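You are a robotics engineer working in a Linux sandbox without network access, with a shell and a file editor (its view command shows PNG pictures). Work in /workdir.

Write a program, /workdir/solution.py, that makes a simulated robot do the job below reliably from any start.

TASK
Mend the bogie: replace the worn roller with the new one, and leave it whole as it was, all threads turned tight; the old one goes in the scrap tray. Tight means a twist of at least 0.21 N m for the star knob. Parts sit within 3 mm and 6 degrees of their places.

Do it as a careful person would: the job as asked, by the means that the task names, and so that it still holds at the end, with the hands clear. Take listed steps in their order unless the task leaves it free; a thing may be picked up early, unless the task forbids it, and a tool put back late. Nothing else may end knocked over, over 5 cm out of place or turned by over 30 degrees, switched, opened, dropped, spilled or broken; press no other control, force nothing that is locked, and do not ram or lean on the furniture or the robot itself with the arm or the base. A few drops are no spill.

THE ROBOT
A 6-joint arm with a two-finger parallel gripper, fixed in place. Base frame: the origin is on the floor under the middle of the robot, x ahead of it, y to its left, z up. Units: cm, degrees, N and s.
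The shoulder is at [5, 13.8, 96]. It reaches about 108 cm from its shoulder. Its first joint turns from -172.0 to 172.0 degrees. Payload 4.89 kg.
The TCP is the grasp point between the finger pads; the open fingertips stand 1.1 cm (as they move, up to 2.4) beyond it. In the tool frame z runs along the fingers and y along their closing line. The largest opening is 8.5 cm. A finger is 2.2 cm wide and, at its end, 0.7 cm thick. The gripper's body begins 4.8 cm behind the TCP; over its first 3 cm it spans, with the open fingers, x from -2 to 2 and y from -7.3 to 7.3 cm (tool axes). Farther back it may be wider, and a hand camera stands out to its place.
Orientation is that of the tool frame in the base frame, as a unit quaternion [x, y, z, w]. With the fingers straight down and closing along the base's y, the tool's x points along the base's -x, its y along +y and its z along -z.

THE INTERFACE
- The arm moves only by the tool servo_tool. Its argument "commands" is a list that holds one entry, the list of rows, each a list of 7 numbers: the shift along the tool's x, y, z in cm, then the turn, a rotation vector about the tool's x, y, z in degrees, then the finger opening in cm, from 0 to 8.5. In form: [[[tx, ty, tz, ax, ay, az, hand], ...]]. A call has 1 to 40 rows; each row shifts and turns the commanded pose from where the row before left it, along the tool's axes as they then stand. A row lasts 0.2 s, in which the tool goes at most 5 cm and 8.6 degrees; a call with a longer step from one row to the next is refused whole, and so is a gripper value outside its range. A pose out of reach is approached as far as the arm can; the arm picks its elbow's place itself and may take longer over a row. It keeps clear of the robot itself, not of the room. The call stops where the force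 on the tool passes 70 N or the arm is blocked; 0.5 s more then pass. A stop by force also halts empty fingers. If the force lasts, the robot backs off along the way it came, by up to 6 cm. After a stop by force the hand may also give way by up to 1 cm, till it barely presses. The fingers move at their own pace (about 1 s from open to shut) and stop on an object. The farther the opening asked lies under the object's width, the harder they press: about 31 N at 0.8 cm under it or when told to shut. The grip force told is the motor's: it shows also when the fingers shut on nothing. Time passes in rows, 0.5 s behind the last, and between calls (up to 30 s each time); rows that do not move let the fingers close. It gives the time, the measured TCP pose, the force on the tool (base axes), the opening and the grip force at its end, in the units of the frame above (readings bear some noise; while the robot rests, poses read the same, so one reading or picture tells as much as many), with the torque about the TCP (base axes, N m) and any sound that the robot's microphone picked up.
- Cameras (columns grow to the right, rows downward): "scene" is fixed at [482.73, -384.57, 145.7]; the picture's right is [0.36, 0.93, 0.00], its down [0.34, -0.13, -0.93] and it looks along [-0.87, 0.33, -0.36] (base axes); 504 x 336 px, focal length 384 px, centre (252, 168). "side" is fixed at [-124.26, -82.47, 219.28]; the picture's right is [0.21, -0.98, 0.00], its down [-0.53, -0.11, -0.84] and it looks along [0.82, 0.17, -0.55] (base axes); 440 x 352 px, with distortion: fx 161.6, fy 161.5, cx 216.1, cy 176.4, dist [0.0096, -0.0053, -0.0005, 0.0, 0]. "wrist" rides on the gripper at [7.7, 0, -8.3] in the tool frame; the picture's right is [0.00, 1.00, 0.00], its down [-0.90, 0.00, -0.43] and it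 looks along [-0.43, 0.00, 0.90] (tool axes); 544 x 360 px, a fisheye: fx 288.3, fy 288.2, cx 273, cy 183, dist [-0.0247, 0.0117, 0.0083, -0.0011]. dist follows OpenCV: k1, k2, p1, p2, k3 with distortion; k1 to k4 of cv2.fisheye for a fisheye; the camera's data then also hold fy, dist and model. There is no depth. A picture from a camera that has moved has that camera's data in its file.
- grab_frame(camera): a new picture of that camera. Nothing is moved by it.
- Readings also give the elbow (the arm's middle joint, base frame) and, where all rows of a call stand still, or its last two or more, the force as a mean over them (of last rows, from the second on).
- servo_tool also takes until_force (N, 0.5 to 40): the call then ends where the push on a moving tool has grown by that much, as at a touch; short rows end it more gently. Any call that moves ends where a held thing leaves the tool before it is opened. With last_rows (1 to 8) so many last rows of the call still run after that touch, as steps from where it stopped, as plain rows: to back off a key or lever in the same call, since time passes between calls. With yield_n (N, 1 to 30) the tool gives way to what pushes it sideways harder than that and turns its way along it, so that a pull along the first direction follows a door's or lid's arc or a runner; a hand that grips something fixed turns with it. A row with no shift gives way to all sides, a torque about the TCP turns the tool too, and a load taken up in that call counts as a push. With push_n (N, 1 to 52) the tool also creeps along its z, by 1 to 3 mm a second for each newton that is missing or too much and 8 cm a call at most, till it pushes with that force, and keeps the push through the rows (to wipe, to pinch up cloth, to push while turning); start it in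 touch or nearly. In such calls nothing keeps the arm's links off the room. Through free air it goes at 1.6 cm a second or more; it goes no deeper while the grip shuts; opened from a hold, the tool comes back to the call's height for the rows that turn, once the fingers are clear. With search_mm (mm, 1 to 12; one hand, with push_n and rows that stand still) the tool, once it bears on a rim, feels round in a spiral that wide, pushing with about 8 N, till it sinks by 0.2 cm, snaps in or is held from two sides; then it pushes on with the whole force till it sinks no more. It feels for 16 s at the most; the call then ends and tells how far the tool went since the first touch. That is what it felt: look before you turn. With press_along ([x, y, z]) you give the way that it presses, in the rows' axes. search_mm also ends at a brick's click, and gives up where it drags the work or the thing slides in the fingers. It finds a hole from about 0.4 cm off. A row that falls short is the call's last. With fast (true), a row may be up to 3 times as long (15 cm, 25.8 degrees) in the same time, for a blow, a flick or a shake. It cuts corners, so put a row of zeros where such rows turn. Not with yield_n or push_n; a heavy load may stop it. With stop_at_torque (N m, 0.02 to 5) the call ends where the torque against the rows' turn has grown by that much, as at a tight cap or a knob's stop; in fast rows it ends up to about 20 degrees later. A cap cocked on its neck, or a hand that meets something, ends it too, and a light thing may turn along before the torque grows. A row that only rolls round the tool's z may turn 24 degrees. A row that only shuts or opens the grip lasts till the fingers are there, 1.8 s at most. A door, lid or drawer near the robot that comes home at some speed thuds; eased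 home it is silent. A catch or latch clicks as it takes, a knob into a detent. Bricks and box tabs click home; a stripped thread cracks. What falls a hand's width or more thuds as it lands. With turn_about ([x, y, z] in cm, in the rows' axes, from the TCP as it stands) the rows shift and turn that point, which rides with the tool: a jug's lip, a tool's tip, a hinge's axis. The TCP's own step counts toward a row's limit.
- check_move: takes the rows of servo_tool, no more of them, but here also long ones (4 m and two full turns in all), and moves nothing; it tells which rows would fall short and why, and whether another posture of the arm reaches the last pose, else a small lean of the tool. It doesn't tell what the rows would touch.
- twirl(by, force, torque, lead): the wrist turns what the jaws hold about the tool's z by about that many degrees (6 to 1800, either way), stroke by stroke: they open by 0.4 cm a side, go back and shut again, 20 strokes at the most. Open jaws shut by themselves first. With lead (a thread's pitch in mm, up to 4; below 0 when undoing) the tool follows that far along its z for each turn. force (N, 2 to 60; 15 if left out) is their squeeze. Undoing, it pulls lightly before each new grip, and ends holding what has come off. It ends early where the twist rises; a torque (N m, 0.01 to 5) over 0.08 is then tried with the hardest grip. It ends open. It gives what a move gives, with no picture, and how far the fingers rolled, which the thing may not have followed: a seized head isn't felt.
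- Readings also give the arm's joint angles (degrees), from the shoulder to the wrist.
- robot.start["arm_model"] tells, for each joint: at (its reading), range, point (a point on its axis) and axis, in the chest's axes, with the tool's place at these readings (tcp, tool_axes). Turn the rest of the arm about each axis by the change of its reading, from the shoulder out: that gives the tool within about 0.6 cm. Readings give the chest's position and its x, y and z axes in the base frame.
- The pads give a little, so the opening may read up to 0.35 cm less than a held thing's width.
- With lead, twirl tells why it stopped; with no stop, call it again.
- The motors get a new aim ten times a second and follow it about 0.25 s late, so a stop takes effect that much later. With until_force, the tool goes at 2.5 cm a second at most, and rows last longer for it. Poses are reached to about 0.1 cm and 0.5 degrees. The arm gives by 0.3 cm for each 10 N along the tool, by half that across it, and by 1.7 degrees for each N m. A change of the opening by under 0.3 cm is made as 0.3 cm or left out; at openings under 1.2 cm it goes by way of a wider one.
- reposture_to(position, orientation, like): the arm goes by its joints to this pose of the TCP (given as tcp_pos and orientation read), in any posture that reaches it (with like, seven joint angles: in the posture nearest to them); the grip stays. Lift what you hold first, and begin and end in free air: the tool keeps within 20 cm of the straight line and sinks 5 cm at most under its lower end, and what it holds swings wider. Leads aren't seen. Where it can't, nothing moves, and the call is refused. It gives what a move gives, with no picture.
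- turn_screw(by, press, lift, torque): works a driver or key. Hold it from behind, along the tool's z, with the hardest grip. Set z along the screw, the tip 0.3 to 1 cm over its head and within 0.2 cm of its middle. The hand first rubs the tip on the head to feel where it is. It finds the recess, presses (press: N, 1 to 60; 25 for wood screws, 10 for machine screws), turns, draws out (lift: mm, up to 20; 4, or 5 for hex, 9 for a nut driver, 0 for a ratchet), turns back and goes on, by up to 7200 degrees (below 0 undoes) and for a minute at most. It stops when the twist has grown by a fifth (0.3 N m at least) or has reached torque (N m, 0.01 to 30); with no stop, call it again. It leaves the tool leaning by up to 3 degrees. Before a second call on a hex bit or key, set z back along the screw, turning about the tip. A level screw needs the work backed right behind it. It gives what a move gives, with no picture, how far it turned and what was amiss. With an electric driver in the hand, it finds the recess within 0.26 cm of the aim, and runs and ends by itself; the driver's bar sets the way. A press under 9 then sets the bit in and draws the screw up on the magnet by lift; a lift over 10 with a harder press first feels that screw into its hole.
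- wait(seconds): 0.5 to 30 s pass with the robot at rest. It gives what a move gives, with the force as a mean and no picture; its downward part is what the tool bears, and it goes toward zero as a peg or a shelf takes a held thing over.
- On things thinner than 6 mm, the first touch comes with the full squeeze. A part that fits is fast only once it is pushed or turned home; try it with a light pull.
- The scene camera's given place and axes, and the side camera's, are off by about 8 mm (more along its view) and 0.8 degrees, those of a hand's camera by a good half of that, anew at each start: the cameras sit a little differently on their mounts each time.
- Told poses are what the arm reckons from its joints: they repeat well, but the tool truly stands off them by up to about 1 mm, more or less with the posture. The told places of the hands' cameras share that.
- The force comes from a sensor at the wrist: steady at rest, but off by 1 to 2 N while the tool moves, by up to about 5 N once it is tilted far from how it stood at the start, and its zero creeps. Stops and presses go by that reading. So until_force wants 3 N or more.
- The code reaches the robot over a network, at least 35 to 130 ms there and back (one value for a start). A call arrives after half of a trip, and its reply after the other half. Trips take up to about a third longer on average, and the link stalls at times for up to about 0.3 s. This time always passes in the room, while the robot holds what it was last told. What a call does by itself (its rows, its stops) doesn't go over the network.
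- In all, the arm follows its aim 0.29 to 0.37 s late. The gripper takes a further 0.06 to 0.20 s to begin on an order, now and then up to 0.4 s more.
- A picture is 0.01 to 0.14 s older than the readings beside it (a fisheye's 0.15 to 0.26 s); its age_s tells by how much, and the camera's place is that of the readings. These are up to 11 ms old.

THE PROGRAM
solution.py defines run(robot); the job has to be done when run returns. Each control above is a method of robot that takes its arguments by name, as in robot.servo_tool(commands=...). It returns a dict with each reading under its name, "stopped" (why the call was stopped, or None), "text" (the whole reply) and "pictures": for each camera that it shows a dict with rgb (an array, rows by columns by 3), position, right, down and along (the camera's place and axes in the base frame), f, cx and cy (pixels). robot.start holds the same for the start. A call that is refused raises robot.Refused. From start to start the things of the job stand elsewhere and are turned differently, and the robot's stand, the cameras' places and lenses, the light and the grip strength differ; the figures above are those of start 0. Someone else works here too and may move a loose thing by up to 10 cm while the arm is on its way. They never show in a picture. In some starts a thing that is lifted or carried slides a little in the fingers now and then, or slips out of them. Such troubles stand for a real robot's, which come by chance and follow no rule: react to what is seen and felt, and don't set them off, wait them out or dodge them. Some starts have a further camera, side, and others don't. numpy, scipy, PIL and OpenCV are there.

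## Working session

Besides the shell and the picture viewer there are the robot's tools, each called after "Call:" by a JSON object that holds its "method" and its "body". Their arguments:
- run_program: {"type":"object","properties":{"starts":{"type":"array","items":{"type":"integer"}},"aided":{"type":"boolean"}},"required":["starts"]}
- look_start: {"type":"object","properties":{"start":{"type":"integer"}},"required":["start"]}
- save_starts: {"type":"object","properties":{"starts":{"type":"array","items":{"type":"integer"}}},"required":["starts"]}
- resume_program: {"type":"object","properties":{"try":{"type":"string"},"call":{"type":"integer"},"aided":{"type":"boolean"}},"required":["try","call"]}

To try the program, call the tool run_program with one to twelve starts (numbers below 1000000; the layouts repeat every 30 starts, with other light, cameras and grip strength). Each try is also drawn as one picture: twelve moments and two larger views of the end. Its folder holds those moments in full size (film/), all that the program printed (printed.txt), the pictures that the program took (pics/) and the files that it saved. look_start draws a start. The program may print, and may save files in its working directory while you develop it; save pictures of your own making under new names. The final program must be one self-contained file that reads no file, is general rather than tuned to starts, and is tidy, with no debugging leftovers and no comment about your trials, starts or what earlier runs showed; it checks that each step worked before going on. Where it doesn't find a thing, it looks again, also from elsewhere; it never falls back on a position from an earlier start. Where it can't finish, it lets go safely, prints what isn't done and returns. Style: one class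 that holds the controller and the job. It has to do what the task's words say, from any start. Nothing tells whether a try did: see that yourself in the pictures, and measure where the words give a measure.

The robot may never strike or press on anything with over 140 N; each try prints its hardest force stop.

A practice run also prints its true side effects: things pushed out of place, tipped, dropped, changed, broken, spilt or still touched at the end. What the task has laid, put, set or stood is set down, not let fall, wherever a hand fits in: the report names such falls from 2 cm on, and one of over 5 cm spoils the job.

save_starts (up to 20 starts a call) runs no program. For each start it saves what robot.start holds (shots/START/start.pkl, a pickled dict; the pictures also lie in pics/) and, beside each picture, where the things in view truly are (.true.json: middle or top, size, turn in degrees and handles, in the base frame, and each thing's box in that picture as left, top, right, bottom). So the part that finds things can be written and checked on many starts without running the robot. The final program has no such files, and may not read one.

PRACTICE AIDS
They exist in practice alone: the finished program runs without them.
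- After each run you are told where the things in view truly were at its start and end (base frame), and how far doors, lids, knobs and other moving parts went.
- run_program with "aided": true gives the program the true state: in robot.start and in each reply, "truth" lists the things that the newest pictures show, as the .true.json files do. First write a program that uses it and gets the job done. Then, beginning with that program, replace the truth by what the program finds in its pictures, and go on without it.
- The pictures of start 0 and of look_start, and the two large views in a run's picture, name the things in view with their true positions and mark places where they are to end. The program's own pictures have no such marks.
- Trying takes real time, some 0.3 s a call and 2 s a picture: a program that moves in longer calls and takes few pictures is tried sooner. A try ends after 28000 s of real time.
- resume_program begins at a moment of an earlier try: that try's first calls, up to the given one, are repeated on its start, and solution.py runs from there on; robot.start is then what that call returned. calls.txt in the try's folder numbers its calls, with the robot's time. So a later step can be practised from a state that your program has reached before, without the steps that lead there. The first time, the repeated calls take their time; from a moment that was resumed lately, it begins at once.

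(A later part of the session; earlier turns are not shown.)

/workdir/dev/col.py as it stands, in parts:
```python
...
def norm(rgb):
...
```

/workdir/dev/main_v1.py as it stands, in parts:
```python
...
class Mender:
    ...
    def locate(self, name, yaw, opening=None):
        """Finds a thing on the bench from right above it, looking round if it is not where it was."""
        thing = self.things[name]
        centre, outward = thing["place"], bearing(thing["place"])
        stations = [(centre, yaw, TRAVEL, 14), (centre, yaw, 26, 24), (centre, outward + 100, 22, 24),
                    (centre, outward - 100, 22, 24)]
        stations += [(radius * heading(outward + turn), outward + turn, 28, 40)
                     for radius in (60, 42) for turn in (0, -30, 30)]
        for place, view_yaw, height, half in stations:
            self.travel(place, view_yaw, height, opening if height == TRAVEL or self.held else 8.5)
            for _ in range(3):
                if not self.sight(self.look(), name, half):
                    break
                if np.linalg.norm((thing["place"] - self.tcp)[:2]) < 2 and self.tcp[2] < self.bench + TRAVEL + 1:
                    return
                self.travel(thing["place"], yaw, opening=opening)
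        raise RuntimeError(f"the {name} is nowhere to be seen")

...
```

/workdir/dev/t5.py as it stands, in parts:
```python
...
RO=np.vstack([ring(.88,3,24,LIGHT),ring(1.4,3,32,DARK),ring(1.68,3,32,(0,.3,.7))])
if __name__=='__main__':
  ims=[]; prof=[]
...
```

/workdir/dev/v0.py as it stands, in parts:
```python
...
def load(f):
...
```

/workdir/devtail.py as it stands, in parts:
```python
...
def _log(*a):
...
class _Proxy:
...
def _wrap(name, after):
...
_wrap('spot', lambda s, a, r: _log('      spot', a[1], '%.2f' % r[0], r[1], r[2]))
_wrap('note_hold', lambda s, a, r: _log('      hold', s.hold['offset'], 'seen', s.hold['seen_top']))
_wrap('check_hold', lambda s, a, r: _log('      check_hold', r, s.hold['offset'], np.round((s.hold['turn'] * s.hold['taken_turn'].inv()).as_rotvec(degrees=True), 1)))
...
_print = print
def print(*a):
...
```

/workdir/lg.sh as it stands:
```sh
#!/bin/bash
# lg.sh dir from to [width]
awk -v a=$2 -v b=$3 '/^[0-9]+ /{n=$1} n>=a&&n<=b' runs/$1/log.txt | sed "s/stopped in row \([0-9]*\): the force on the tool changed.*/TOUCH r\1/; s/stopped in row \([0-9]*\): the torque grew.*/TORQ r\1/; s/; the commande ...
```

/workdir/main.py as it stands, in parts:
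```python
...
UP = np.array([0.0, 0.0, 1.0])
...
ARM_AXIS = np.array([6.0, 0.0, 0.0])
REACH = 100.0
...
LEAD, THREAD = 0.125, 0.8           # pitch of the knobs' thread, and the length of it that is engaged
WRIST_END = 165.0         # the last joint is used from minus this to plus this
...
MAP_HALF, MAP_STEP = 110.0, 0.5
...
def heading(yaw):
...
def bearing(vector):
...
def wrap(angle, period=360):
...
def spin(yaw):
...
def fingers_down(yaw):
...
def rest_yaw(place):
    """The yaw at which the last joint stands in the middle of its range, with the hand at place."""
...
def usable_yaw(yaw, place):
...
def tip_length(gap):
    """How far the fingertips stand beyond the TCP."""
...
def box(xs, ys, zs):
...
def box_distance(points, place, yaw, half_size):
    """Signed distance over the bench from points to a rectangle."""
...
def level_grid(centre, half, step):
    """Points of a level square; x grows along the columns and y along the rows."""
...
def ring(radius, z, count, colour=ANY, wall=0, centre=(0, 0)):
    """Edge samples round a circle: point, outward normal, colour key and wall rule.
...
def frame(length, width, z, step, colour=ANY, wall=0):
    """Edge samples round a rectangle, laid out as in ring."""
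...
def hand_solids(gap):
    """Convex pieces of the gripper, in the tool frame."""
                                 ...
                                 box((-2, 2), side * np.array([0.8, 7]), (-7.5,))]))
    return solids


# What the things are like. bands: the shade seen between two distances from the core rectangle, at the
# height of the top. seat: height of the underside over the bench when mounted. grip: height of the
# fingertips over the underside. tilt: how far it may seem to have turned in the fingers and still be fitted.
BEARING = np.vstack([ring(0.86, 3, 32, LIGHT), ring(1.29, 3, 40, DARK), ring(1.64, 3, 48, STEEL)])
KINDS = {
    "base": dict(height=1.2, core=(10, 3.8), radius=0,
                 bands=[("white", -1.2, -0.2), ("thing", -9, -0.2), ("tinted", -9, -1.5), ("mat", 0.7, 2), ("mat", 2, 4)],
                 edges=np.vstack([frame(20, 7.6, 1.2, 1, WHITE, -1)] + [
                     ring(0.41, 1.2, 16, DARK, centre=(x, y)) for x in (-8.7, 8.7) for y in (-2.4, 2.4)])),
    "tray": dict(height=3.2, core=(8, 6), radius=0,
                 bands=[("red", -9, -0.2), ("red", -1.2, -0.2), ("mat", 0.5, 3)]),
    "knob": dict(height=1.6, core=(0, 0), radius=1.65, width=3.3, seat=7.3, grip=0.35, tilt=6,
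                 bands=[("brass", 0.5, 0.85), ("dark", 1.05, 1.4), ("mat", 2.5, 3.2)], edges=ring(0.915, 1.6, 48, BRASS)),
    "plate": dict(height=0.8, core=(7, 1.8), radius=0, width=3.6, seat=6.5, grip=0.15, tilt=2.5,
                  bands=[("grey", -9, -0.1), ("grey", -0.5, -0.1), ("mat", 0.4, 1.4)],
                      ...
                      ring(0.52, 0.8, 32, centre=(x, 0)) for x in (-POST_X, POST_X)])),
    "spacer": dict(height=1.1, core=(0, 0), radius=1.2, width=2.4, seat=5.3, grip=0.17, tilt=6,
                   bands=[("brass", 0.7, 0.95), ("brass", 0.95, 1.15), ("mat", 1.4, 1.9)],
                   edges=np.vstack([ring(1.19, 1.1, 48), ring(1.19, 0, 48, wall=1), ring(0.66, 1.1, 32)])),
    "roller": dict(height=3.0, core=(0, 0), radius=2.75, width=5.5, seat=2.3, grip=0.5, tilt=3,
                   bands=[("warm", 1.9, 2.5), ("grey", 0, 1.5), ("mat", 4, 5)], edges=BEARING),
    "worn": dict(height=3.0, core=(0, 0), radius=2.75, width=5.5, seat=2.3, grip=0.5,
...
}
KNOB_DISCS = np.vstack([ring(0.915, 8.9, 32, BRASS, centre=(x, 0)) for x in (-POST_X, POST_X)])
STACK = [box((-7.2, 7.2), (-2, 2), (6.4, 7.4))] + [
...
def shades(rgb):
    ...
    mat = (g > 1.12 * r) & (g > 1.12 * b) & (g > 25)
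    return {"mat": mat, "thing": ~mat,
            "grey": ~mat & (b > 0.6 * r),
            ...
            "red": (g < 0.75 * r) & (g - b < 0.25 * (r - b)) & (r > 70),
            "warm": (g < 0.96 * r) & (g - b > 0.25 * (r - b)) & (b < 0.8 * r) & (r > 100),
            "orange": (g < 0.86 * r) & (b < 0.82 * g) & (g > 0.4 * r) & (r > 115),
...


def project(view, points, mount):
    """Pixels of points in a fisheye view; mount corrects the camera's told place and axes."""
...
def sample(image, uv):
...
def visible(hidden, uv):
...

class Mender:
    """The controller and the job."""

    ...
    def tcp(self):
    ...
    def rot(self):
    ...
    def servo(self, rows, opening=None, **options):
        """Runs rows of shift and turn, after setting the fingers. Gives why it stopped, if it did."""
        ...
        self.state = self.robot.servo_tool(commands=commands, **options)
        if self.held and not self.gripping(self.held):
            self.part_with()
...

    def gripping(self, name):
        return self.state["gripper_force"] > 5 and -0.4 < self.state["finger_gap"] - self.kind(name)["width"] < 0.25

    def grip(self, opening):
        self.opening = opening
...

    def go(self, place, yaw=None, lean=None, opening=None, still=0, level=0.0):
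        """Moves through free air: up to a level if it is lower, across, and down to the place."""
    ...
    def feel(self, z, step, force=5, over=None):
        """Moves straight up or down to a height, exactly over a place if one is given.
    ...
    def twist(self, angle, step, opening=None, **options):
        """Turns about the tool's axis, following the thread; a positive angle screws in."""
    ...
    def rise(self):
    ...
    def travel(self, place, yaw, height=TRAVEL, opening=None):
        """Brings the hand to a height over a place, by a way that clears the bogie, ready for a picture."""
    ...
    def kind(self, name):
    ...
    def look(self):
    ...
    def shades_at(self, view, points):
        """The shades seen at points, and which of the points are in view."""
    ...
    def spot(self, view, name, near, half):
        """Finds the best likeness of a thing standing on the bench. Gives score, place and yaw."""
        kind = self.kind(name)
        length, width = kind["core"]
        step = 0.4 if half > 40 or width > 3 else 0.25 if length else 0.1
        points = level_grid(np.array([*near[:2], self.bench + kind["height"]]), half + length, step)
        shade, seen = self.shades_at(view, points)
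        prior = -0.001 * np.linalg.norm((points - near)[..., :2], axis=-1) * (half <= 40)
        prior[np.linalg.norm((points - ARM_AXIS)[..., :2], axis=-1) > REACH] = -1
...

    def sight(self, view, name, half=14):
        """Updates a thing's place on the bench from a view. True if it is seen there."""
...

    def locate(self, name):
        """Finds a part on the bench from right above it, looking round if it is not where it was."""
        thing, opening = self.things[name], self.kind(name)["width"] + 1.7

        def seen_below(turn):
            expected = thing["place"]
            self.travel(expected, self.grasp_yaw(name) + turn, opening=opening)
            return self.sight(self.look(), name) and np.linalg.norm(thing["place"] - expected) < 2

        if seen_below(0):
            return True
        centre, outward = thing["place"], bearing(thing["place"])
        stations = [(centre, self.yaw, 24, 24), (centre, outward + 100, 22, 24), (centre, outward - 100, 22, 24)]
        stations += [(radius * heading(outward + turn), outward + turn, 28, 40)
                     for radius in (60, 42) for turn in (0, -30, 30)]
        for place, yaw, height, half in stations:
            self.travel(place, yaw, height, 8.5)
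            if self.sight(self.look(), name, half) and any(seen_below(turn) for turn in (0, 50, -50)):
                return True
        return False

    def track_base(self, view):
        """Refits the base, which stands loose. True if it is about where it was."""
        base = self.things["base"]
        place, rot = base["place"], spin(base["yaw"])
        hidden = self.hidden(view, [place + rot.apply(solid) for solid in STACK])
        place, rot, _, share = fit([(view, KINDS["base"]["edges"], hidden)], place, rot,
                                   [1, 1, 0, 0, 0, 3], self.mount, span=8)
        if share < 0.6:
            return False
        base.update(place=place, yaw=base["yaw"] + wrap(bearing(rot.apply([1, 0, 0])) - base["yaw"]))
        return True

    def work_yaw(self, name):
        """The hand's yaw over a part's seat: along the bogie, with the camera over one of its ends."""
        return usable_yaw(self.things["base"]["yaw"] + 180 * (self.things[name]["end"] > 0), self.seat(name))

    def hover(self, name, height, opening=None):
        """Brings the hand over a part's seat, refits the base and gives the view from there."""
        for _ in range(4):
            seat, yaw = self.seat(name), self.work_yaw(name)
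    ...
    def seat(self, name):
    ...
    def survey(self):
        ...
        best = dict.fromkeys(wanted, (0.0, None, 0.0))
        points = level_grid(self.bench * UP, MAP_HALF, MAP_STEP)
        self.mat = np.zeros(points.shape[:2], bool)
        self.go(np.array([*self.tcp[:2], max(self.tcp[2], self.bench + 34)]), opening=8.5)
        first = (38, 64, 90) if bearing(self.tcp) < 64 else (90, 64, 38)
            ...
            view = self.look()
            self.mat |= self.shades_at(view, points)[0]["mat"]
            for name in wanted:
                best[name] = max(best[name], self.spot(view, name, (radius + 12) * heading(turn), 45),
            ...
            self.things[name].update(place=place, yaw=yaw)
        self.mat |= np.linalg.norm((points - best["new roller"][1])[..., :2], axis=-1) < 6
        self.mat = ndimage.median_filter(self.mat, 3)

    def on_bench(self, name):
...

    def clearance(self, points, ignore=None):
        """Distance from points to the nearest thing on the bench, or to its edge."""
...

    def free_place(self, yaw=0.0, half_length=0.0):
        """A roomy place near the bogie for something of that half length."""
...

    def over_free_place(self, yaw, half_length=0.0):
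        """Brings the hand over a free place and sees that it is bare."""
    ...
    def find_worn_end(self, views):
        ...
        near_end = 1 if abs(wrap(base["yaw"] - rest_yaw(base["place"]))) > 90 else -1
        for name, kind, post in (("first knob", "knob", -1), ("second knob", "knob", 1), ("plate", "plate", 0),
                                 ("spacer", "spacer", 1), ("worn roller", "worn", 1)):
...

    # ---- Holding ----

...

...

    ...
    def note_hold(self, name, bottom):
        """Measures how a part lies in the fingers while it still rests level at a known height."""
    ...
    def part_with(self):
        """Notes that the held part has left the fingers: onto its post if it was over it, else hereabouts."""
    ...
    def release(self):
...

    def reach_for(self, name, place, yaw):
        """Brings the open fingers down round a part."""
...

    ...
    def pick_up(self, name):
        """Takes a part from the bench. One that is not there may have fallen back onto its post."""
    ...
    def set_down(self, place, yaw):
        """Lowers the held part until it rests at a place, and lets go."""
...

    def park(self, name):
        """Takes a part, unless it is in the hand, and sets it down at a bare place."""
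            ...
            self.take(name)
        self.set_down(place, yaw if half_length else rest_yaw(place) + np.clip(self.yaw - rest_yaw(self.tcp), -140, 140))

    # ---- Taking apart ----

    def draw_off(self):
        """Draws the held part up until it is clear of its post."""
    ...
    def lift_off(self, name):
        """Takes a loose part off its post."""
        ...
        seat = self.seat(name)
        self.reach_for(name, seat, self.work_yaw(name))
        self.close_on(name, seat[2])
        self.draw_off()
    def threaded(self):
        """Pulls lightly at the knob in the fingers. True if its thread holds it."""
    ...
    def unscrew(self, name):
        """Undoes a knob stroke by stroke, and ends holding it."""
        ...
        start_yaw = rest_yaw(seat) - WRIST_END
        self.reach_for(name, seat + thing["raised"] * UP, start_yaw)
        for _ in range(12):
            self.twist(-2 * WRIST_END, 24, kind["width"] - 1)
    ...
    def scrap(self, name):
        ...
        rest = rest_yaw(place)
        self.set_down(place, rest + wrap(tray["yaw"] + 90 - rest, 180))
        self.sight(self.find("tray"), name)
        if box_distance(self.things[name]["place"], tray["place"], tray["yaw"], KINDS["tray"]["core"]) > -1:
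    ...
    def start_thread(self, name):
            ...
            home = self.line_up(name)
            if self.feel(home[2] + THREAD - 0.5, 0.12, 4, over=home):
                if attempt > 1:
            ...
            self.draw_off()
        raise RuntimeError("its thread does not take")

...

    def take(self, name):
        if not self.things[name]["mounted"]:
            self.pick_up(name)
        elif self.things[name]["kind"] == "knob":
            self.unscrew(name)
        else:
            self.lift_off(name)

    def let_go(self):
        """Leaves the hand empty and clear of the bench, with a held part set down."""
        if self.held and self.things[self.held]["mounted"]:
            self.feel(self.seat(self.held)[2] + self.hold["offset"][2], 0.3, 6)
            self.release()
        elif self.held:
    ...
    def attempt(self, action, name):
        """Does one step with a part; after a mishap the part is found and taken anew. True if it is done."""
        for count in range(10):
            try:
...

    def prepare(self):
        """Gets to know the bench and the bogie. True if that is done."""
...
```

View /workdir/pics/m.png

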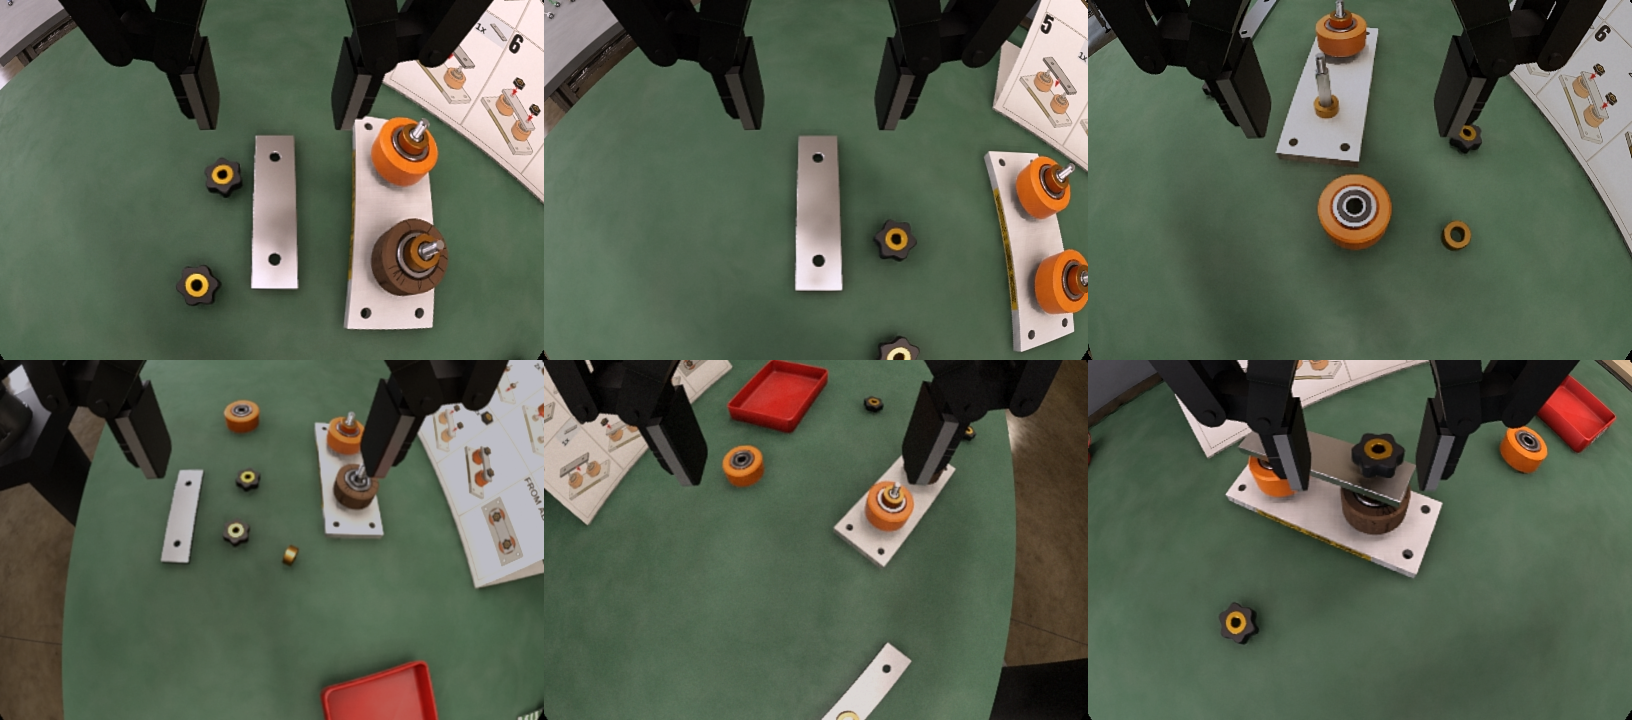

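```bash
cd /workdir && sed -n '202,206p' runs/018_start81/calls.txt | cut -c1-150; cat > dev/mk.py <<'EOF'
# mk.py <state pickle or -> <tail files...>: builds solution.py with a restored Mender state
import sys,zlib,base64
s=open('/workdir/main.py').read()+open('/workdir/devtail.py').read()
if sys.argv[1]!='-':
    b=base64.b64encode(zlib.compress(open(sys.argv[1],'rb').read())).decode()
    s+='\nimport zlib as _z, base64 as _b\n_STATE=_pk.loads(_z.decompress(_b.b64decode("%s")))\n'%b
for f in sys.argv[2:]: s+='\n'+open(f).read()
open('/workdir/solution.py','w').write(s)
EOF
cat > dev/exp_flip.py <<'EOF'
def run(robot):
    p = _Proxy(robot); m = Mender(p); p.m = m; m.__dict__.update(_STATE); m.part_with(); name = 'second knob'
    def tell(tag):
        m.look(); o = _pk.load(open('v%03d.pkl' % p.k, 'rb'))
        _print(tag, np.round(m.tcp, 2), 'gap', m.state['finger_gap'], m.state['gripper_force'], m.state['contact_force'], [(t['centre'], t['tilt']) for t in o['truth'] if t['name'] == 'star knob' and np.hypot(*(np.array(t['centre']) - m.tcp)[:2]) < 9])
    m.grip(5); kind = m.kind(name)
    yaw = rest_yaw(m.tcp) + 90
    place = m.over_free_place(yaw, 16); yaw = rest_yaw(place) + 90
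    m.pick_up(name)
    low = place[2] + m.hold["offset"][2]
    m.travel(place, yaw, low + 4 - m.bench); m.feel(low - 0.6, 0.3, 4); tell('down')
    m.held = None
    centre = np.array([*m.tcp[:2], m.bench + 0.8]); reach = tip_length(3.3) - 0.05
    def at(angle):
        lean = angle * heading(yaw + 90)
        return centre + reach * Rot.from_rotvec(lean, degrees=True).apply(UP), lean
    for k in range(2):
        m.grip(4.3)
        t, lean = at(-35); m.go(t + 0.5 * UP, lean=lean); m.feel(t[2], 0.15, 4); tell('leaned')
        m.grip(2.2); tell('gripped')
        t, lean = at(55); m.go(t + 2.8 * UP, lean=lean, level=t[2] + 3.2); tell('turned')
        m.feel(t[2] - 1.5, 0.2, 4); tell('lowered'); _print(m.state['joint angles'])
        centre[2] = m.bench + 1.6
    m.grip(4.9); m.rise(); tell('end')
EOF
python3 dev/mk.py runs/018_start81/state204.pkl dev/exp_flip.py
```

```text
202 389.2 s grab_frame
203 392.2 s servo_tool
204 393.6 s servo_tool
205 395.0 s servo_tool
206 395.9 s servo_tool
```

Call:
{"method": "resume_program", "body": {"try": "018_start81", "call": 204, "aided": true}}

```text
start 81: the program ran to its end; ended at 447 s after 40 calls; force stops 0; side effects: none; picture: runs/019_start81/film.png
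truly, at the start (base frame, cm): bogie base middle [47.1, 62.6, 78.1], turned 18.0 degrees; bronze spacer middle [42.7, 61.2, 79.8], turned 18.0 degrees; roller middle [42.7, 61.2, 77.8], turned 18.0 degrees; bronze spacer middle [51.4, 64.0, 79.8], turned 18.0 degrees; roller middle [19.4, 53.5, 75.5], turned -72.0 degrees; bridge plate middle [47.1, 62.6, 80.9], turned 18.0 degrees; star knob middle [42.7, 61.2, 82.1], turned 18.0 degrees; star knob middle [51.4, 64.0, 82.1], turned 18.0 degrees; worn roller middle [51.4, 64.0, 77.8], turned 18.0 degrees; scrap top [70.0, 62.2, 74.4], turned 3.0 degrees
truly, at the end (base frame, cm): bogie base middle [47.0, 62.6, 78.1], turned 18.0 degrees; bronze spacer middle [42.7, 61.1, 79.8], turned 18.0 degrees; roller middle [42.7, 61.1, 77.8], turned 18.0 degrees; bronze spacer middle [51.4, 64.0, 79.8], turned -9.0 degrees; roller middle [51.4, 64.1, 77.8], turned 84.0 degrees; bridge plate middle [47.1, 62.6, 80.9], turned 18.0 degrees; star knob middle [52.0, 49.6, 74.8], turned 130.0 degrees; star knob middle [38.1, 45.6, 74.8], turned 56.0 degrees; worn roller middle [69.7, 61.7, 75.9], turned -90.0 degrees; scrap top [70.0, 62.2, 74.4], turned 3.0 degrees; leaflet middle [33.4, 86.1, 87.3], turned -5.0 degrees; scrap tray middle [70.0, 62.2, 75.6], turned 3.0 degrees
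down [38.04 45.64 76.69] gap 3.25 37.7 [0.1, 0.2, 0.5] [([38.1, 45.6, 74.8], 180)]
leaned [38.85 44.65 76.63] gap 4.37 0.1 [1.0, 0.6, -0.7] [([38.1, 45.6, 74.8], 180)]
gripped [38.85 44.65 76.64] gap 3.25 36.0 [1.4, 0.6, -0.1] [([38.1, 45.6, 74.8], 180)]
turned [36.82 47.06 78.94] gap 3.25 35.9 [-0.9, -0.1, 0.7] [([38.1, 45.7, 77.6], 90)]
lowered [36.84 47.07 76.91] gap 3.25 36.2 [-0.9, -0.3, 2.0] [([38.1, 45.7, 75.6], 90)]
[62.0, 44.8, 0.0, 97.1, 115.2, 140.0, -56.5]
leaned [38.87 44.65 77.5 ] gap 4.31 0.1 [1.4, 0.8, -0.3] [([38.4, 45.9, 75.6], 90)]
gripped [38.87 44.65 77.5 ] gap 3.16 33.3 [1.2, 0.3, -0.4] [([38.0, 45.6, 75.6], 90)]
turned [36.78 47.02 79.64] gap 3.16 33.2 [-0.9, -0.5, 0.7] [([38.1, 45.6, 78.3], 1)]
lowered [36.81 47.01 76.23] gap 3.16 33.5 [-1.1, -0.4, 1.4] [([38.1, 45.6, 74.9], 0)]
[62.0, 45.4, 0.0, 97.1, 115.7, 139.8, -56.4]
end [36.67 47.13 89.11] gap 4.96 0.0 [-0.1, 0.0, -1.1] [([38.1, 45.6, 74.8], 0)]
```

```bash
cd /workdir && ./lg.sh 015_start67 190 197 260 | grep -v "fit\|spot" | cut -c1-330 | head -14; cat > dev/exp_drag.py <<'EOF'
def run(robot):
    p = _Proxy(robot); m = Mender(p); p.m = m; m.bench = 74.05
    def tell(tag):
        m.look(); o = _pk.load(open('v%03d.pkl' % p.k, 'rb')); T = {t['name']: t for t in o['truth']}
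        _print(tag, np.round(m.tcp, 2), m.state['finger_gap'], m.state['contact_force'], [(T[n]['centre'], T[n]['yaw'], T[n]['tilt']) for n in ('bridge plate', 'bogie base') if n in T]); return T
    m.opening = m.state['finger_gap']; m.rise(); T = tell('start')
    c = np.array(T['bridge plate']['centre']); b = np.array(T['bogie base']['centre']); away = heading(T['bogie base']['yaw'] + 90); away *= np.sign(away @ (c - b))
    m.travel(c, bearing(-away), opening=4.0)
    m.feel(74.5 + tip_length(4), 0.4); tell('touch')
    m.servo([np.zeros(6)] * 3 + [[*m.rot.inv().apply(0.4 * away), 0, 0, 0]] * 10, push_n=10); tell('dragged')
    m.rise(); tell('end')
EOF
python3 dev/mk.py - dev/exp_drag.py
```

```text
190 t 350.9 go<reach_for<pick_up  p [35.61,51.44,77.53] tilt [0.2,-0.2] j6 -90.9 F [-0.2,0.0,0.7] Tz 0.01 gap 5.31 gf 0.0  
191 t 352.4 feel<reach_for<pick_up {uf: 5} p [35.71,51.45,77.29] tilt [0.3,0.0] j6 -91.0 F [-0.9,-1.0,2.1] Tz 0.01 gap 5.31 gf 0.1 TOUCH r4
PRINT plate: the fingers met something on the way down
192 t 353.7 grip<let_go  p [35.71,51.45,77.29] tilt [0.2,-0.1] j6 -91.0 F [-0.4,0.0,0.5] Tz 0.01 gap 6.83 gf 0.0  
193 t 355.0 go<rise<let_go  p [35.7,51.42,89.09] tilt [0.1,-0.1] j6 -91.1 F [-0.6,-0.2,0.2] Tz 0.01 gap 6.83 gf 0.0  
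194 t 356.9 go<travel<seen_below<locate  p [35.64,51.42,89.12] tilt [-0.1,-0.2] j6 -91.5 F [-0.3,0.1,0.0] Tz 0.0 gap 5.31 gf 0.1  
195 PIC v039 look<seen_below<locate<pick_up
      truth bogie base [40.8,55.4,78.1] y-49 t0; bronze spacer [37.8,58.9,79.8] y-49 t0; roller [37.8,58.8,77.8] y-49 t0; bronze spacer [43.8,51.9,79.8] y-56 t0; roller [43.8,51.9,77.8] y-146 t0; bridge plate [35.6,51.4,74.4] y-42 t0; star knob [30.7,45.4,74.8
196 t 359.0 go<reach_for<pick_up  p [35.6,51.52,77.54] tilt [-0.1,0.1] j6 -91.6 F [-0.1,-0.1,0.9] Tz 0.01 gap 5.31 gf 0.1  
197 t 360.5 feel<reach_for<pick_up {uf: 5} p [35.69,51.41,77.28] tilt [0.0,0.4] j6 -91.7 F [-0.9,-0.6,2.5] Tz 0.01 gap 5.31 gf 0.0 TOUCH r4
PRINT plate: the fingers met something on the way down
```

Call:
{"method": "resume_program", "body": {"try": "015_start67", "call": 196, "aided": true}}

```text
start 67: the program ran to its end; ended at 375 s after 9 calls; force stops 0; side effects: none; picture: runs/020_start67/film.png
truly, at the start (base frame, cm): bogie base middle [40.8, 55.4, 78.1], turned -49.0 degrees; roller middle [37.7, 58.8, 77.8], turned -49.0 degrees; roller middle [19.7, 63.3, 75.5], turned 128.0 degrees; bridge plate middle [40.8, 55.4, 80.9], turned -49.0 degrees; star knob middle [37.7, 58.8, 82.1], turned -49.0 degrees; star knob middle [43.8, 51.9, 82.1], turned -49.0 degrees; worn roller middle [43.8, 51.9, 77.8], turned -49.0 degrees; scrap tray middle [60.0, 62.2, 75.6], turned 3.0 degrees
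truly, at the end (base frame, cm): bogie base middle [40.8, 55.4, 78.1], turned -49.0 degrees; bronze spacer middle [37.8, 58.9, 79.8], turned -49.0 degrees; roller middle [37.8, 58.8, 77.8], turned -49.0 degrees; bronze spacer middle [43.8, 51.9, 79.8], turned -56.0 degrees; roller middle [43.8, 51.9, 77.8], turned -146.0 degrees; bridge plate middle [32.7, 48.9, 74.4], turned -42.0 degrees; star knob middle [30.7, 45.4, 74.8], turned 67.0 degrees; star knob middle [24.7, 52.4, 74.8], turned 55.0 degrees; worn roller middle [60.0, 62.2, 75.9], turned -76.0 degrees; scrap top [60.0, 62.2, 74.4], turned 3.0 degrees; scrap tray middle [60.0, 62.2, 75.6], turned 3.0 degrees; leaflet middle [26.0, 91.3, 87.3], turned -9.0 degrees
start [35.64 51.4  89.03] 5.31 [-0.2, 0.1, 0.0] [([35.6, 51.4, 74.4], -42.0, 0), ([40.8, 55.4, 78.1], -49.0, 0)]
touch [35.61 51.43 77.09] 4.03 [-0.5, -0.4, 1.2] [([35.6, 51.4, 74.4], -42.0, 0), ([40.8, 55.4, 78.1], -49.0, 0)]
dragged [32.73 48.9  77.07] 4.03 [3.0, 2.7, 8.7] [([32.7, 48.9, 74.4], -42.0, 0), ([40.8, 55.4, 78.1], -49.0, 0)]
end [32.59 48.81 88.61] 4.03 [-0.3, -0.6, 0.1] [([32.7, 48.9, 74.4], -42.0, 0), ([40.8, 55.4, 78.1], -49.0, 0)]
```

```bash
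cd /workdir && cp main.py dev/main_v3.py && python3 - <<'EOF'
s=open('main.py').read()
def rep(a,b,n=1):
    global s
    assert s.count(a)==n,(s.count(a),a)
    s=s.replace(a,b)
def between(a,b,new):
    global s
    i=s.index(a); j=s.index(b,i); s=s[:i]+new+s[j:]

rep('''    return solids


# What''','''    return solids


def hand_points(gap):
    """Points spread through the gripper and its camera, in the tool frame."""
    corners = np.reshape([*hand_solids(gap), box((3, 10), (-2.5, 2.5), (-10, -6.3))], (-1, 2, 2, 2, 3))
    mix = np.array([[1 - share, share] for share in np.linspace(0, 1, 4)])
    return np.einsum("ai,bj,ck,sijkd->sabcd", mix, mix, mix, corners).reshape(-1, 3)


def extent(kind, rot, directions):
    """A part's size along unit directions."""
    local = np.abs(rot.inv().apply(directions))
    return 2 * (local[..., :2] @ kind["core"] + kind["radius"] * np.hypot(*local.T[:2])) + kind["height"] * local[..., 2]


# What''')
rep('''# fingertips over the underside. tilt: how far it may seem to have turned in the fingers and still be fitted.''',
'''# fingertips over the underside. tilt: how far it may seem to have turned in the fingers and still be fitted.
# rim: the shade along its outline.''')
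rep('''    "knob": dict(height=1.6, core=(0, 0), radius=1.65, width=3.3, seat=7.3, grip=0.35, tilt=6,''','''    "post": dict(height=7.0, core=(0, 0), radius=0.5, seat=1.2),
    "knob": dict(height=1.6, core=(0, 0), radius=1.65, width=3.3, seat=7.3, grip=0.35, tilt=6, rim="dark",''')
rep('grip=0.15, tilt=2.5,','grip=0.15, tilt=2.5, rim="grey",')
rep('grip=0.17, tilt=6,','grip=0.17, tilt=6, rim="amber",')
rep('grip=0.5, tilt=3,','grip=0.5, tilt=3, rim="amber",')
rep('seat=2.3, grip=0.5,\n','seat=2.3, grip=0.5, rim="amber",\n')
rep('''    return {"mat": mat, "thing": ~mat,''','''    amber = ~mat & (g - b > 0.25 * (r - b)) & (b < 0.8 * r)
    return {"mat": mat, "thing": ~mat, "amber": amber,''')
rep('''(g < 0.96 * r) & (g - b > 0.25 * (r - b)) & (b < 0.8 * r) & (r > 100),''','''amber & (g < 0.96 * r) & (r > 100),''')
rep('''class Mender:''','''def outline_score(sights, kind, middles, rots, mount, probe):
    """How well a part's outline parts its shade from the surroundings, for each of many poses.

    sights holds (view, image of the shade, hidden pixels); probe is how far to either side it is tested."""
    (length, width), half = kind["core"], kind["height"] / 2
    rim = np.vstack([frame(2 * length, 2 * width, z, 1.7) if length else ring(kind["radius"], z, 16)
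                     for z in (-half, half)])
    axes = np.swapaxes(rots.as_matrix(), 1, 2)
    points, wall, face = middles[:, None] + rim[:, :3] @ axes, rim[:, 3:6] @ axes, rim[:, :3] * UP / half @ axes
    total = count = 0
    for view, shade, hidden in sights:
        to_wall, to_face = (np.sum(normal * (view["position"] - points), axis=-1, keepdims=True) for normal in (wall, face))
        out = (wall * np.abs(to_face) + face * np.abs(to_wall)) / np.hypot(to_wall, to_face)
        inner, outer = (project(view, points + side * probe * out, mount) for side in (-1, 1))
        seen = (to_wall * to_face < 0)[..., 0] & visible(hidden, inner) & visible(hidden, outer)
        total = total + np.sum(seen * (sample(shade, inner) - sample(shade, outer)), axis=1)
        count = count + seen.sum(axis=1)
    return total / np.maximum(count, 0.3 * len(rim) * len(sights))


class Mender:''')

between('    def locate(self, name):','    def track_base(','''    def locate(self, name):
        """Finds a part from right above it. True if it lies flat on the bench about where it did."""
        thing, kind = self.things[name], self.kind(name)
        for turn in (0, 0, 50):
            expected = thing["place"]
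            self.travel(expected, self.grasp(name, *self.flat_pose(name))[0] + turn, opening=kind["width"] + 1.7)
            if self.sight(self.look(), name) and np.linalg.norm(thing["place"] - expected) < 2:
                return True
        return False

    def sights_round(self, name, centre, height):
        """Looks at a place from three sides. Gives the sights that outline_score takes."""
        sights = []
        for turn in (-100, 0, 100) if self.yaw < rest_yaw(centre) else (100, 0, -100):
            yaw = bearing(centre) + turn
            self.travel(centre - 0.35 * height * heading(yaw), yaw, height, 8.5)
            view = self.look()
            self.map_mat(view)
            sights.append((view, shades(view["rgb"])[self.kind(name)["rim"]].astype(np.float32), self.hidden(view)))
        return sights

    def blobs(self, name, sights, centre):
        """The likeliest places over the bench that show a part's shade from all sides and hold nothing known."""
        step, size = 0.5, self.kind(name)["width"]
        columns = level_grid(np.array([*centre[:2], self.bench]), 45, step)
        points = np.vstack([columns + z * UP for z in np.arange(0.4, 10, step)])
        alike = count = 0
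        for view, shade, hidden in sights:
            uv = project(view, points, self.mount)
            seen = visible(hidden, uv)
            alike, count = alike + seen * sample(shade, uv), count + seen
        solid = (alike / np.maximum(count, 2.2)) ** 3
        shown = points[solid > 0]
        solid[solid > 0] *= ((self.room(shown, name, *POSTS) > 0.3) & (self.mat_room(shown, filled=True) > 0)
                             & (np.linalg.norm(shown - ARM_AXIS - self.bench * UP, axis=1) < REACH))
        solid = ndimage.gaussian_filter(solid.reshape(-1, *columns.shape[:2]), size / step / 3, mode="constant").ravel()
        points, blobs = points.reshape(-1, 3), []
        for _ in range(3):
            blobs.append(points[np.argmax(solid)])
            solid[np.linalg.norm(points - blobs[-1], axis=1) < size] = 0
        return blobs

    def best_pose(self, name, sights, guess):
        """Fits a part's outline near a guess by a narrowing random search. Gives score, middle and turn."""
        kind, rng = self.kind(name), np.random.default_rng(0)
        size = kind["core"][0] + kind["radius"]
        middles, rots = guess + rng.normal(0, 0.3 * size, (3000, 3)), Rot.random(3000, rng)
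        for spread in np.geomspace(0.4, 0.04, 9) * np.sqrt(size):
            parents = np.arange(len(middles))
            scores = outline_score(sights, kind, middles, rots, self.mount, np.clip(1.5 * spread, 0.25, 0.5))
            scores[self.room(middles, name, *POSTS) < 0.2] = -1
            best = np.argsort(-scores)[:30]
            found = scores[best].mean(), middles[best].mean(axis=0), rots[best[0]]
            parents = np.repeat(best, 25)
            middles = middles[parents] + rng.normal(0, spread / 2, (len(parents), 3))
            rots = Rot.from_rotvec(rng.normal(0, spread / size, (len(parents), 3))) * rots[parents]
        return found

    def search(self, name):
        """Looks for a part wherever and however it lies. Gives its middle and its turn, or None."""
        last = self.things[name]["place"]
        stations = [(last, 18), (last, 34)] + [(62 * heading(turn), 34) for turn in (45, 75, 105)]
        for centre, height in stations:
            sights = self.sights_round(name, centre, height)
            score, middle, rot = max((self.best_pose(name, sights, guess) for guess in self.blobs(name, sights, centre)),
                                     key=lambda found: found[0])
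            if score > 0.3 and (height > 18 or np.linalg.norm((middle - centre)[:2]) > 5):
                score, middle, rot = self.best_pose(name, self.sights_round(name, middle, 18), middle)
            if score > 0.5:
                return middle, rot
        return None

''')
rep('''            parents = np.arange(len(middles))
''','')
rep('''        points = level_grid(self.bench * UP, MAP_HALF, MAP_STEP)
        self.mat = np.zeros(points.shape[:2], bool)
''','''        self.mat = False
''')
rep('''            self.mat |= self.shades_at(view, points)[0]["mat"]
''','''            self.map_mat(view)
''')
rep('''        self.mat |= np.linalg.norm((points - best["new roller"][1])[..., :2], axis=-1) < 6
        self.mat = ndimage.median_filter(self.mat, 3)
''','''            kind = self.kind(name)
            self.mat |= box_distance(MAP, place, yaw, kind["core"]) < kind["radius"] + 3

    def map_mat(self, view):
        self.mat |= ndimage.median_filter(self.shades_at(view, MAP + self.bench * UP)[0]["mat"], 3)
''')
rep('''KNOB_DISCS =''','''POSTS = {"first post": -1, "second post": 1}
MAP = level_grid(np.zeros(3), MAP_HALF, MAP_STEP)
KNOB_DISCS =''')
between('    def clearance(self','    def free_place(','''    def mat_room(self, points, filled=False):
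        """Distance from points to where the mat ends or something unknown stands on it."""
        mat = ndimage.binary_fill_holes(self.mat) if filled else self.mat
        cell = (np.moveaxis(points[..., 1::-1], -1, 0) + MAP_HALF) / MAP_STEP
        return MAP_STEP * ndimage.map_coordinates(ndimage.distance_transform_edt(mat), cell, order=1)

    def room(self, points, *ignore):
        """Signed distance from points to the nearest known thing."""
        room = np.inf
        for name, thing in self.things.items():
            if name not in (self.held, *ignore):
                kind = self.kind(name)
                place, yaw = (self.seat(name), self.things["base"]["yaw"]) if thing["mounted"] else (thing["place"], thing["yaw"])
                across = box_distance(points, place, yaw, kind["core"]) - kind["radius"]
                beyond = np.abs(points[..., 2] - place[2] - kind["height"] / 2) - kind["height"] / 2
                room = np.minimum(room, np.maximum(np.abs(across) - 0.3 if name == "tray" else across, beyond))
        return room

    def clearance(self, points):
        """Distance over the bench from points to what a part had better not be set down by."""
        room = self.mat_room(points)
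        for name, thing in self.things.items():
            if self.on_bench(name):
                kind = self.kind(name)
                distance = box_distance(points, thing["place"], thing["yaw"], kind["core"]) - kind["radius"]
                room = np.minimum(room, distance + (0 if name in ("base", "tray") else 3.5))
        return room

''')
between('''        for name, kind, post in (("first knob"''','''    # ---- Holding''','''        parts = [("first knob", "knob", -1), ("second knob", "knob", 1), ("plate", "plate", 0),
                 ("other spacer", "spacer", -1), ("spacer", "spacer", 1),
                 ("good roller", "roller", -1), ("worn roller", "worn", 1)]
        for name, kind, post in parts + [(name, "post", post) for name, post in POSTS.items()]:
            self.things[name] = dict(kind=kind, place=None, yaw=0.0, post=post, end=post or near_end,
                                     mounted=True, astray=False, raised=0.0)
        self.things["new roller"].update(post=1, end=1, astray=False)

''')
rep('''        if self.held and not self.gripping(self.held):''','''        if self.held and self.state["gripper_force"] < 5:''')
between('    def gripping(self','    def grip(self','')
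between('    def reach_for(self','    def park(self','''    def reach_for(self, name, place, yaw, width=None):
        """Lowers the open fingers round a part. True unless they met something on the way."""
        kind = self.kind(name)
        width = width or kind["width"]
        z = place[2] + kind["grip"] + tip_length(width)
        if np.linalg.norm((place - self.tcp)[:2]) > 0.5 or abs(yaw - self.yaw) > 0.5 or self.opening != width + 1.7:
            self.go(np.array([*place[:2], self.tcp[2]]), usable_yaw(yaw, place), opening=width + 1.7)
        return not self.feel(z, 0.5, over=place) or self.tcp[2] < z + 0.25

    def expect_grip(self, name):
        if self.state["gripper_force"] < 5 or not -0.4 < self.state["finger_gap"] - self.kind(name)["width"] < 0.25:
            raise RuntimeError("the fingers did not close on it")

    def close_on(self, name, bottom):
        self.grip(self.kind(name)["width"] - 1.1)
        self.expect_grip(name)
        self.note_hold(name, bottom)

    def flat_pose(self, name):
        thing = self.things[name]
        return thing["place"] + self.kind(name)["height"] / 2 * UP, spin(thing["yaw"])

    def grasp(self, name, middle, rot):
        """The hand's yaw that suits a loose part best. Also gives the part's width and the hand's room there."""
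        kind = self.kind(name)
        yaws = rest_yaw(middle) + np.arange(-160, 161, 2.0)
        widths = extent(kind, rot, np.array([heading(yaw + 90) for yaw in yaws]))
        skew = widths - ndimage.minimum_filter1d(widths, 21)
        hands = np.array([middle + (kind["grip"] - kind["height"] / 2 + tip_length(width) + 0.35) * UP
                          + fingers_down(yaw).apply(hand_points(width + 1.7)) for yaw, width in zip(yaws, widths)])
        room = self.room(hands, name).min(axis=1)
        merit = (3 * np.minimum(room, 2) + 0.4 * np.minimum(self.mat_room(hands), 4).mean(axis=1)
                 - 5 * skew - 20 * np.maximum(widths - kind["width"] - 0.3, 0) - 2 * (widths < 0.8 * kind["width"])
                 - 0.002 * np.abs(wrap(yaws - self.things[name]["yaw"]) if kind["core"][0] else yaws - self.yaw))
        best = np.argmax(merit)
        return yaws[best], widths[best], room[best]

    def reach_for_loose(self, name, middle, rot):
        """Lowers the open fingers round a loose part; one that is hemmed in is dragged clear. Gives its width."""
        kind = self.kind(name)
        yaw, width, room = self.grasp(name, middle, rot)
        if self.reach_for(name, middle - kind["height"] / 2 * UP, yaw, width):
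            return width
        if room < 0.6:
            self.drag(name, middle - (extent(kind, rot, UP) / 2 - 0.3) * UP)
        raise RuntimeError("the fingers met something on the way down")

    def drag(self, name, foot):
        """Draws a part away from its neighbours with the fingertips on its top."""
        ways = np.arange(0, 360, 15)
        way = ways[np.argmax(self.room(foot + 3 * np.array([heading(way) for way in ways]), name))]
        self.travel(foot + 0.5 * heading(way), way + 180, opening=1.5)
        if self.feel(foot[2] + tip_length(1.5), 0.5):
            self.servo([np.zeros(6)] * 3 + [[*self.rot.inv().apply(0.3 * heading(way)), 0, 0, 0]] * 10, push_n=7)

    def lower(self, place, yaw):
        """Carries the held part to a place and lowers it until it rests there."""
        low = place[2] + self.hold["offset"][2]
        self.travel(place, yaw, low + 3.6 - self.bench)
        self.feel(low + 1.2, 0.5) or self.feel(low - 1.2, 0.15, 4)
        if self.tcp[2] > low + 1.4:
            raise RuntimeError("something is in the way")

''')
rep('''        self.set_down(place, yaw if half_length else rest_yaw(place) + np.clip(self.yaw - rest_yaw(self.tcp), -140, 140))

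''','''        self.lower(place, yaw if half_length else rest_yaw(place) + np.clip(self.yaw - rest_yaw(self.tcp), -140, 140))
        self.release()

    # ---- Recovering a part that has fallen ----

    def turning_place(self):
        """A bare place and a yaw at which the hand can lean far to both sides."""
        yaw = rest_yaw(self.things["base"]["place"]) + 90
        return self.over_free_place(yaw, 16) - 4 * heading(yaw), yaw

    def roll_over(self, name, place, yaw, quarters):
        """Sets the held round part down and rolls it over, a quarter turn at a time, between the fingers."""
        kind = self.kind(name)
        self.lower(place, yaw)

        def leaning(angle, height):
            lean = angle * heading(yaw + 90)
            return place + height * UP + Rot.from_rotvec(lean, degrees=True).apply(UP) * (tip_length(kind["width"]) - 0.05), lean

        self.part_with()
        for height in [kind["height"] / 2, kind["radius"]][-quarters:]:
            tcp, lean = leaning(-35, height)
            self.go(tcp + 0.5 * UP, lean=lean, opening=kind["width"] + 1)
            self.feel(tcp[2], 0.15, 4)
            self.grip(kind["width"] - 1.1)
            self.expect_grip(name)
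            tcp, lean = leaning(55, kind["radius"] + 1.5)
            self.go(tcp, lean=lean, level=tcp[2] + 0.5)
            self.feel(leaning(55, 0.3)[0][2], 0.2, 4)
        self.grip(kind["width"] + 1.6)

    def rescue(self, name, middle, rot):
        """Takes a part as it lies and lays it down at a bare place, flat if the grasp allows."""
        kind = self.kind(name)
        on_side = not kind["core"][0] and abs(rot.apply(UP)[2]) < 0.55
        place, yaw = self.turning_place() if on_side else (self.over_free_place(self.yaw, kind["core"][0]), self.yaw)
        self.travel(middle, self.grasp(name, middle, rot)[0])
        width = self.reach_for_loose(name, middle, rot)
        self.grip(max(width - 1.6, 0.3))
        if self.state["gripper_force"] < 5:
            raise RuntimeError("the fingers did not close on it")
        self.held = name
        self.hold = dict(offset=UP * (self.tcp[2] - middle[2] + extent(kind, rot, UP) / 2),
                         turn=self.rot.inv() * spin(self.yaw))
        self.draw_off()
        if on_side and self.state["finger_gap"] > 0.8 * kind["width"]:
            self.roll_over(name, place, yaw, 1)
        else:
            self.lower(place, yaw)
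            self.release()

    def retrieve(self, name):
        """Finds a part that has gone astray. It ends either on its post or located flat on the bench."""
        thing, kind = self.things[name], self.kind(name)
        for _ in range(4):
            found = self.search(name)
            if found is None:
                thing["mounted"] = True     # only its post can hide it
                return
            middle, rot = found
            bottom = middle - kind["height"] / 2 * UP
            off_seat, level = bottom - self.seat(name), abs(rot.apply(UP)[2]) > 0.87
            thing.update(place=np.array([*middle[:2], self.bench]), raised=np.clip(off_seat[2], 0, THREAD),
                         yaw=thing["yaw"] + wrap(bearing(rot.apply([1, 0, 0])) - thing["yaw"], 180),
                         mounted=level and np.linalg.norm(off_seat[:2]) < 0.6
                         and abs(off_seat[2]) < 0.5 + THREAD * (thing["kind"] == "knob"))
            if thing["mounted"] or level and bottom[2] < self.bench + 0.35 and self.locate(name):
                return
            self.rescue(name, middle, rot)
        raise RuntimeError("it can't be laid flat")

''')
rep('''        self.reach_for(name, seat, self.work_yaw(name))
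''','''        if not self.reach_for(name, seat, self.work_yaw(name)):
            raise RuntimeError("the fingers met something on the way down")
''')
rep('''        self.reach_for(name, seat + thing["raised"] * UP, start_yaw)
''','''        if not self.reach_for(name, seat + thing["raised"] * UP, start_yaw):
            raise RuntimeError("the fingers met something on the way down")
''')
rep('''        self.set_down(place, rest + wrap(tray["yaw"] + 90 - rest, 180))
''','''        self.lower(place, rest + wrap(tray["yaw"] + 90 - rest, 180))
        self.release()
''')
between('''            if self.feel(home[2] + THREAD - 0.5, 0.12, 4, over=home):''','''        raise RuntimeError("its thread does not take")''','''            if not self.feel(home[2] + THREAD - 0.5, 0.12, 4, over=home):
                self.draw_off()
                self.roll_over(name, *self.turning_place(), 2)
                raise RuntimeError("it was upside down")
            if attempt > 1:
                self.servo([np.zeros(6)] * 2, push_n=5, search_mm=2)
            self.twist(2 * WRIST_END, 8.5, push_n=3, stop_at_torque=0.15,
                       turn_about=[*map(float, self.hold["offset"][:2]), 0.0])
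            if self.threaded():
                return
            self.draw_off()
''')
between('    def take(self','    def let_go(','''    def take(self, name):
        thing = self.things[name]
        if thing["astray"] or not (thing["mounted"] or self.locate(name)):
            self.retrieve(name)
        if not thing["mounted"]:
            self.reach_for_loose(name, *self.flat_pose(name))
            self.close_on(name, self.bench)
        elif thing["kind"] == "knob":
            self.unscrew(name)
        else:
            self.lift_off(name)

''')
between('''        for count in range(10):''','    def prepare(','''        thing = self.things[name]
        for count in range(8):
            thing["astray"] = count > 0 and thing["place"] is not None
            try:
                if count:
                    self.let_go()
                action(name)
                return True
            except RuntimeError as trouble:
                print(f"{name}: {trouble}")
        return False

''')
open('main.py','w').write(s)
t=open('devtail.py').read()
t=t.replace("_wrap('note_hold'","""_wrap('best_pose', lambda s, a, r: _log('      pose', a[0], 'guess', np.round(a[2], 1), '%.2f' % r[0], np.round(r[1], 2), 'tilt %.0f' % np.degrees(np.arccos(abs(r[2].apply(UP)[2])))))
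_wrap('note_hold'""")
open('devtail.py','w').write(t)
EOF
python3 -c "import main"; grep -n "set_down\|grasp_yaw\|pick_up\|gripping" main.py; wc -l main.py
```

```text
1180 main.py
```

```bash
cd /workdir/dev && cat > t15.py <<'EOF'
# general search on saved views: t15.py run name v1 v2 v3 [; ...]
from off import *
TRUE={'knob':'star knob','spacer':'bronze spacer','plate':'bridge plate','roller':'roller','worn':'worn roller'}
def load(run,name,vs):
    sights=[]; truth=[]
    for k in vs:
        m,v=at(f'/workdir/runs/{run}/v{k:03d}.pkl'); truth+=m.truth or []
        sights.append((v,shades(v['rgb'])[m.kind(name)['rim']].astype(np.float32),m.hidden(v)))
    m.mat=pickle.load(open(f'/workdir/runs/{run}/mat.pkl','rb'))
    for n in ('base','tray'): m.mat|=box_distance(MAP,m.things[n]['place'],m.things[n]['yaw'],m.kind(n)['core'])<3
    for v,_,_ in sights: m.map_mat(v)
    for n,k,p in [("other spacer","spacer",-1),("good roller","roller",-1),("first post","post",-1),("second post","post",1)]:
        m.things.setdefault(n,dict(kind=k,place=None,yaw=0.,post=p,mounted=True))
    return m,sights,[t for t in truth if t['name']==TRUE[m.things[name]['kind']]]
def test(run,name,vs):
    m,sights,truth=load(run,name,vs); t0=time.time()
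    c=m.things[name]['place']; c=m.seat(name) if c is None else c
    out=[]
    for g in m.blobs(name,sights,c):
        sc,mid,rot=m.best_pose(name,sights,g)
        t=min(truth,key=lambda t:np.linalg.norm(t['centre']-mid),default=dict(centre=[0,0,0],tilt=0,yaw=0))
        e=mid-t['centre']; tilt=np.degrees(np.arccos(abs(rot.apply(UP)[2])))
        out.append((sc,('%.2f e%s t%.0f/%d'%(sc,np.round(e,1).tolist(),tilt,t['tilt'])+(' y%.0f'%wrap(bearing(rot.apply([1,0,0]))-t['yaw'],180) if name=='plate' else '')) if np.linalg.norm(e)<2 else '%.2f X'%sc))
    print(run,name,vs[0],' | '.join(o[1] for o in sorted(out,reverse=True)),'%.0fs'%(time.time()-t0))
if __name__=='__main__':
    for a in [('018_start84','spacer',(23,24,25)),('018_start86','spacer',(26,27,28)),('018_start89','second knob',(17,18,19)),('018_start87','second knob',(17,18,19)),
              ('018_start87','worn roller',(52,53,54)),('018_start88','new roller',(32,33,34)),('018_start83','spacer',(23,24,25)),('018_start87','spacer',(39,40,41)),('018_start89','plate',(33,34,35)),('018_start68','spacer',(24,25,26)),('018_start82','worn roller',(25,26,27))]:
        try: test(*a)
        except Exception as e: print(a,repr(e)); import traceback; traceback.print_exc()
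EOF
python3 t15.py
```

```text
018_start84 spacer 23 0.37 X | 0.36 X | 0.36 X 2s
018_start86 spacer 26 0.54 X | 0.49 X | 0.46 X 1s
018_start89 second knob 17 0.57 X | 0.53 X | 0.41 X 1s
018_start87 second knob 17 0.54 X | 0.54 X | 0.52 X 2s
018_start87 worn roller 52 0.52 X | 0.47 X | 0.41 X 2s
018_start88 new roller 32 0.47 X | 0.36 X | 0.31 X 2s
018_start83 spacer 23 0.46 X | 0.35 X | 0.33 X 2s
018_start87 spacer 39 0.33 X | 0.33 X | 0.31 X 2s
018_start89 plate 33 0.58 X | 0.55 X | 0.53 X 2s
018_start68 spacer 24 0.55 X | 0.53 X | 0.52 X 1s
018_start82 worn roller 25 1.00 e[-0.0, 0.1, 0.3] t24/0 | 0.89 X | 0.72 X 2s
```

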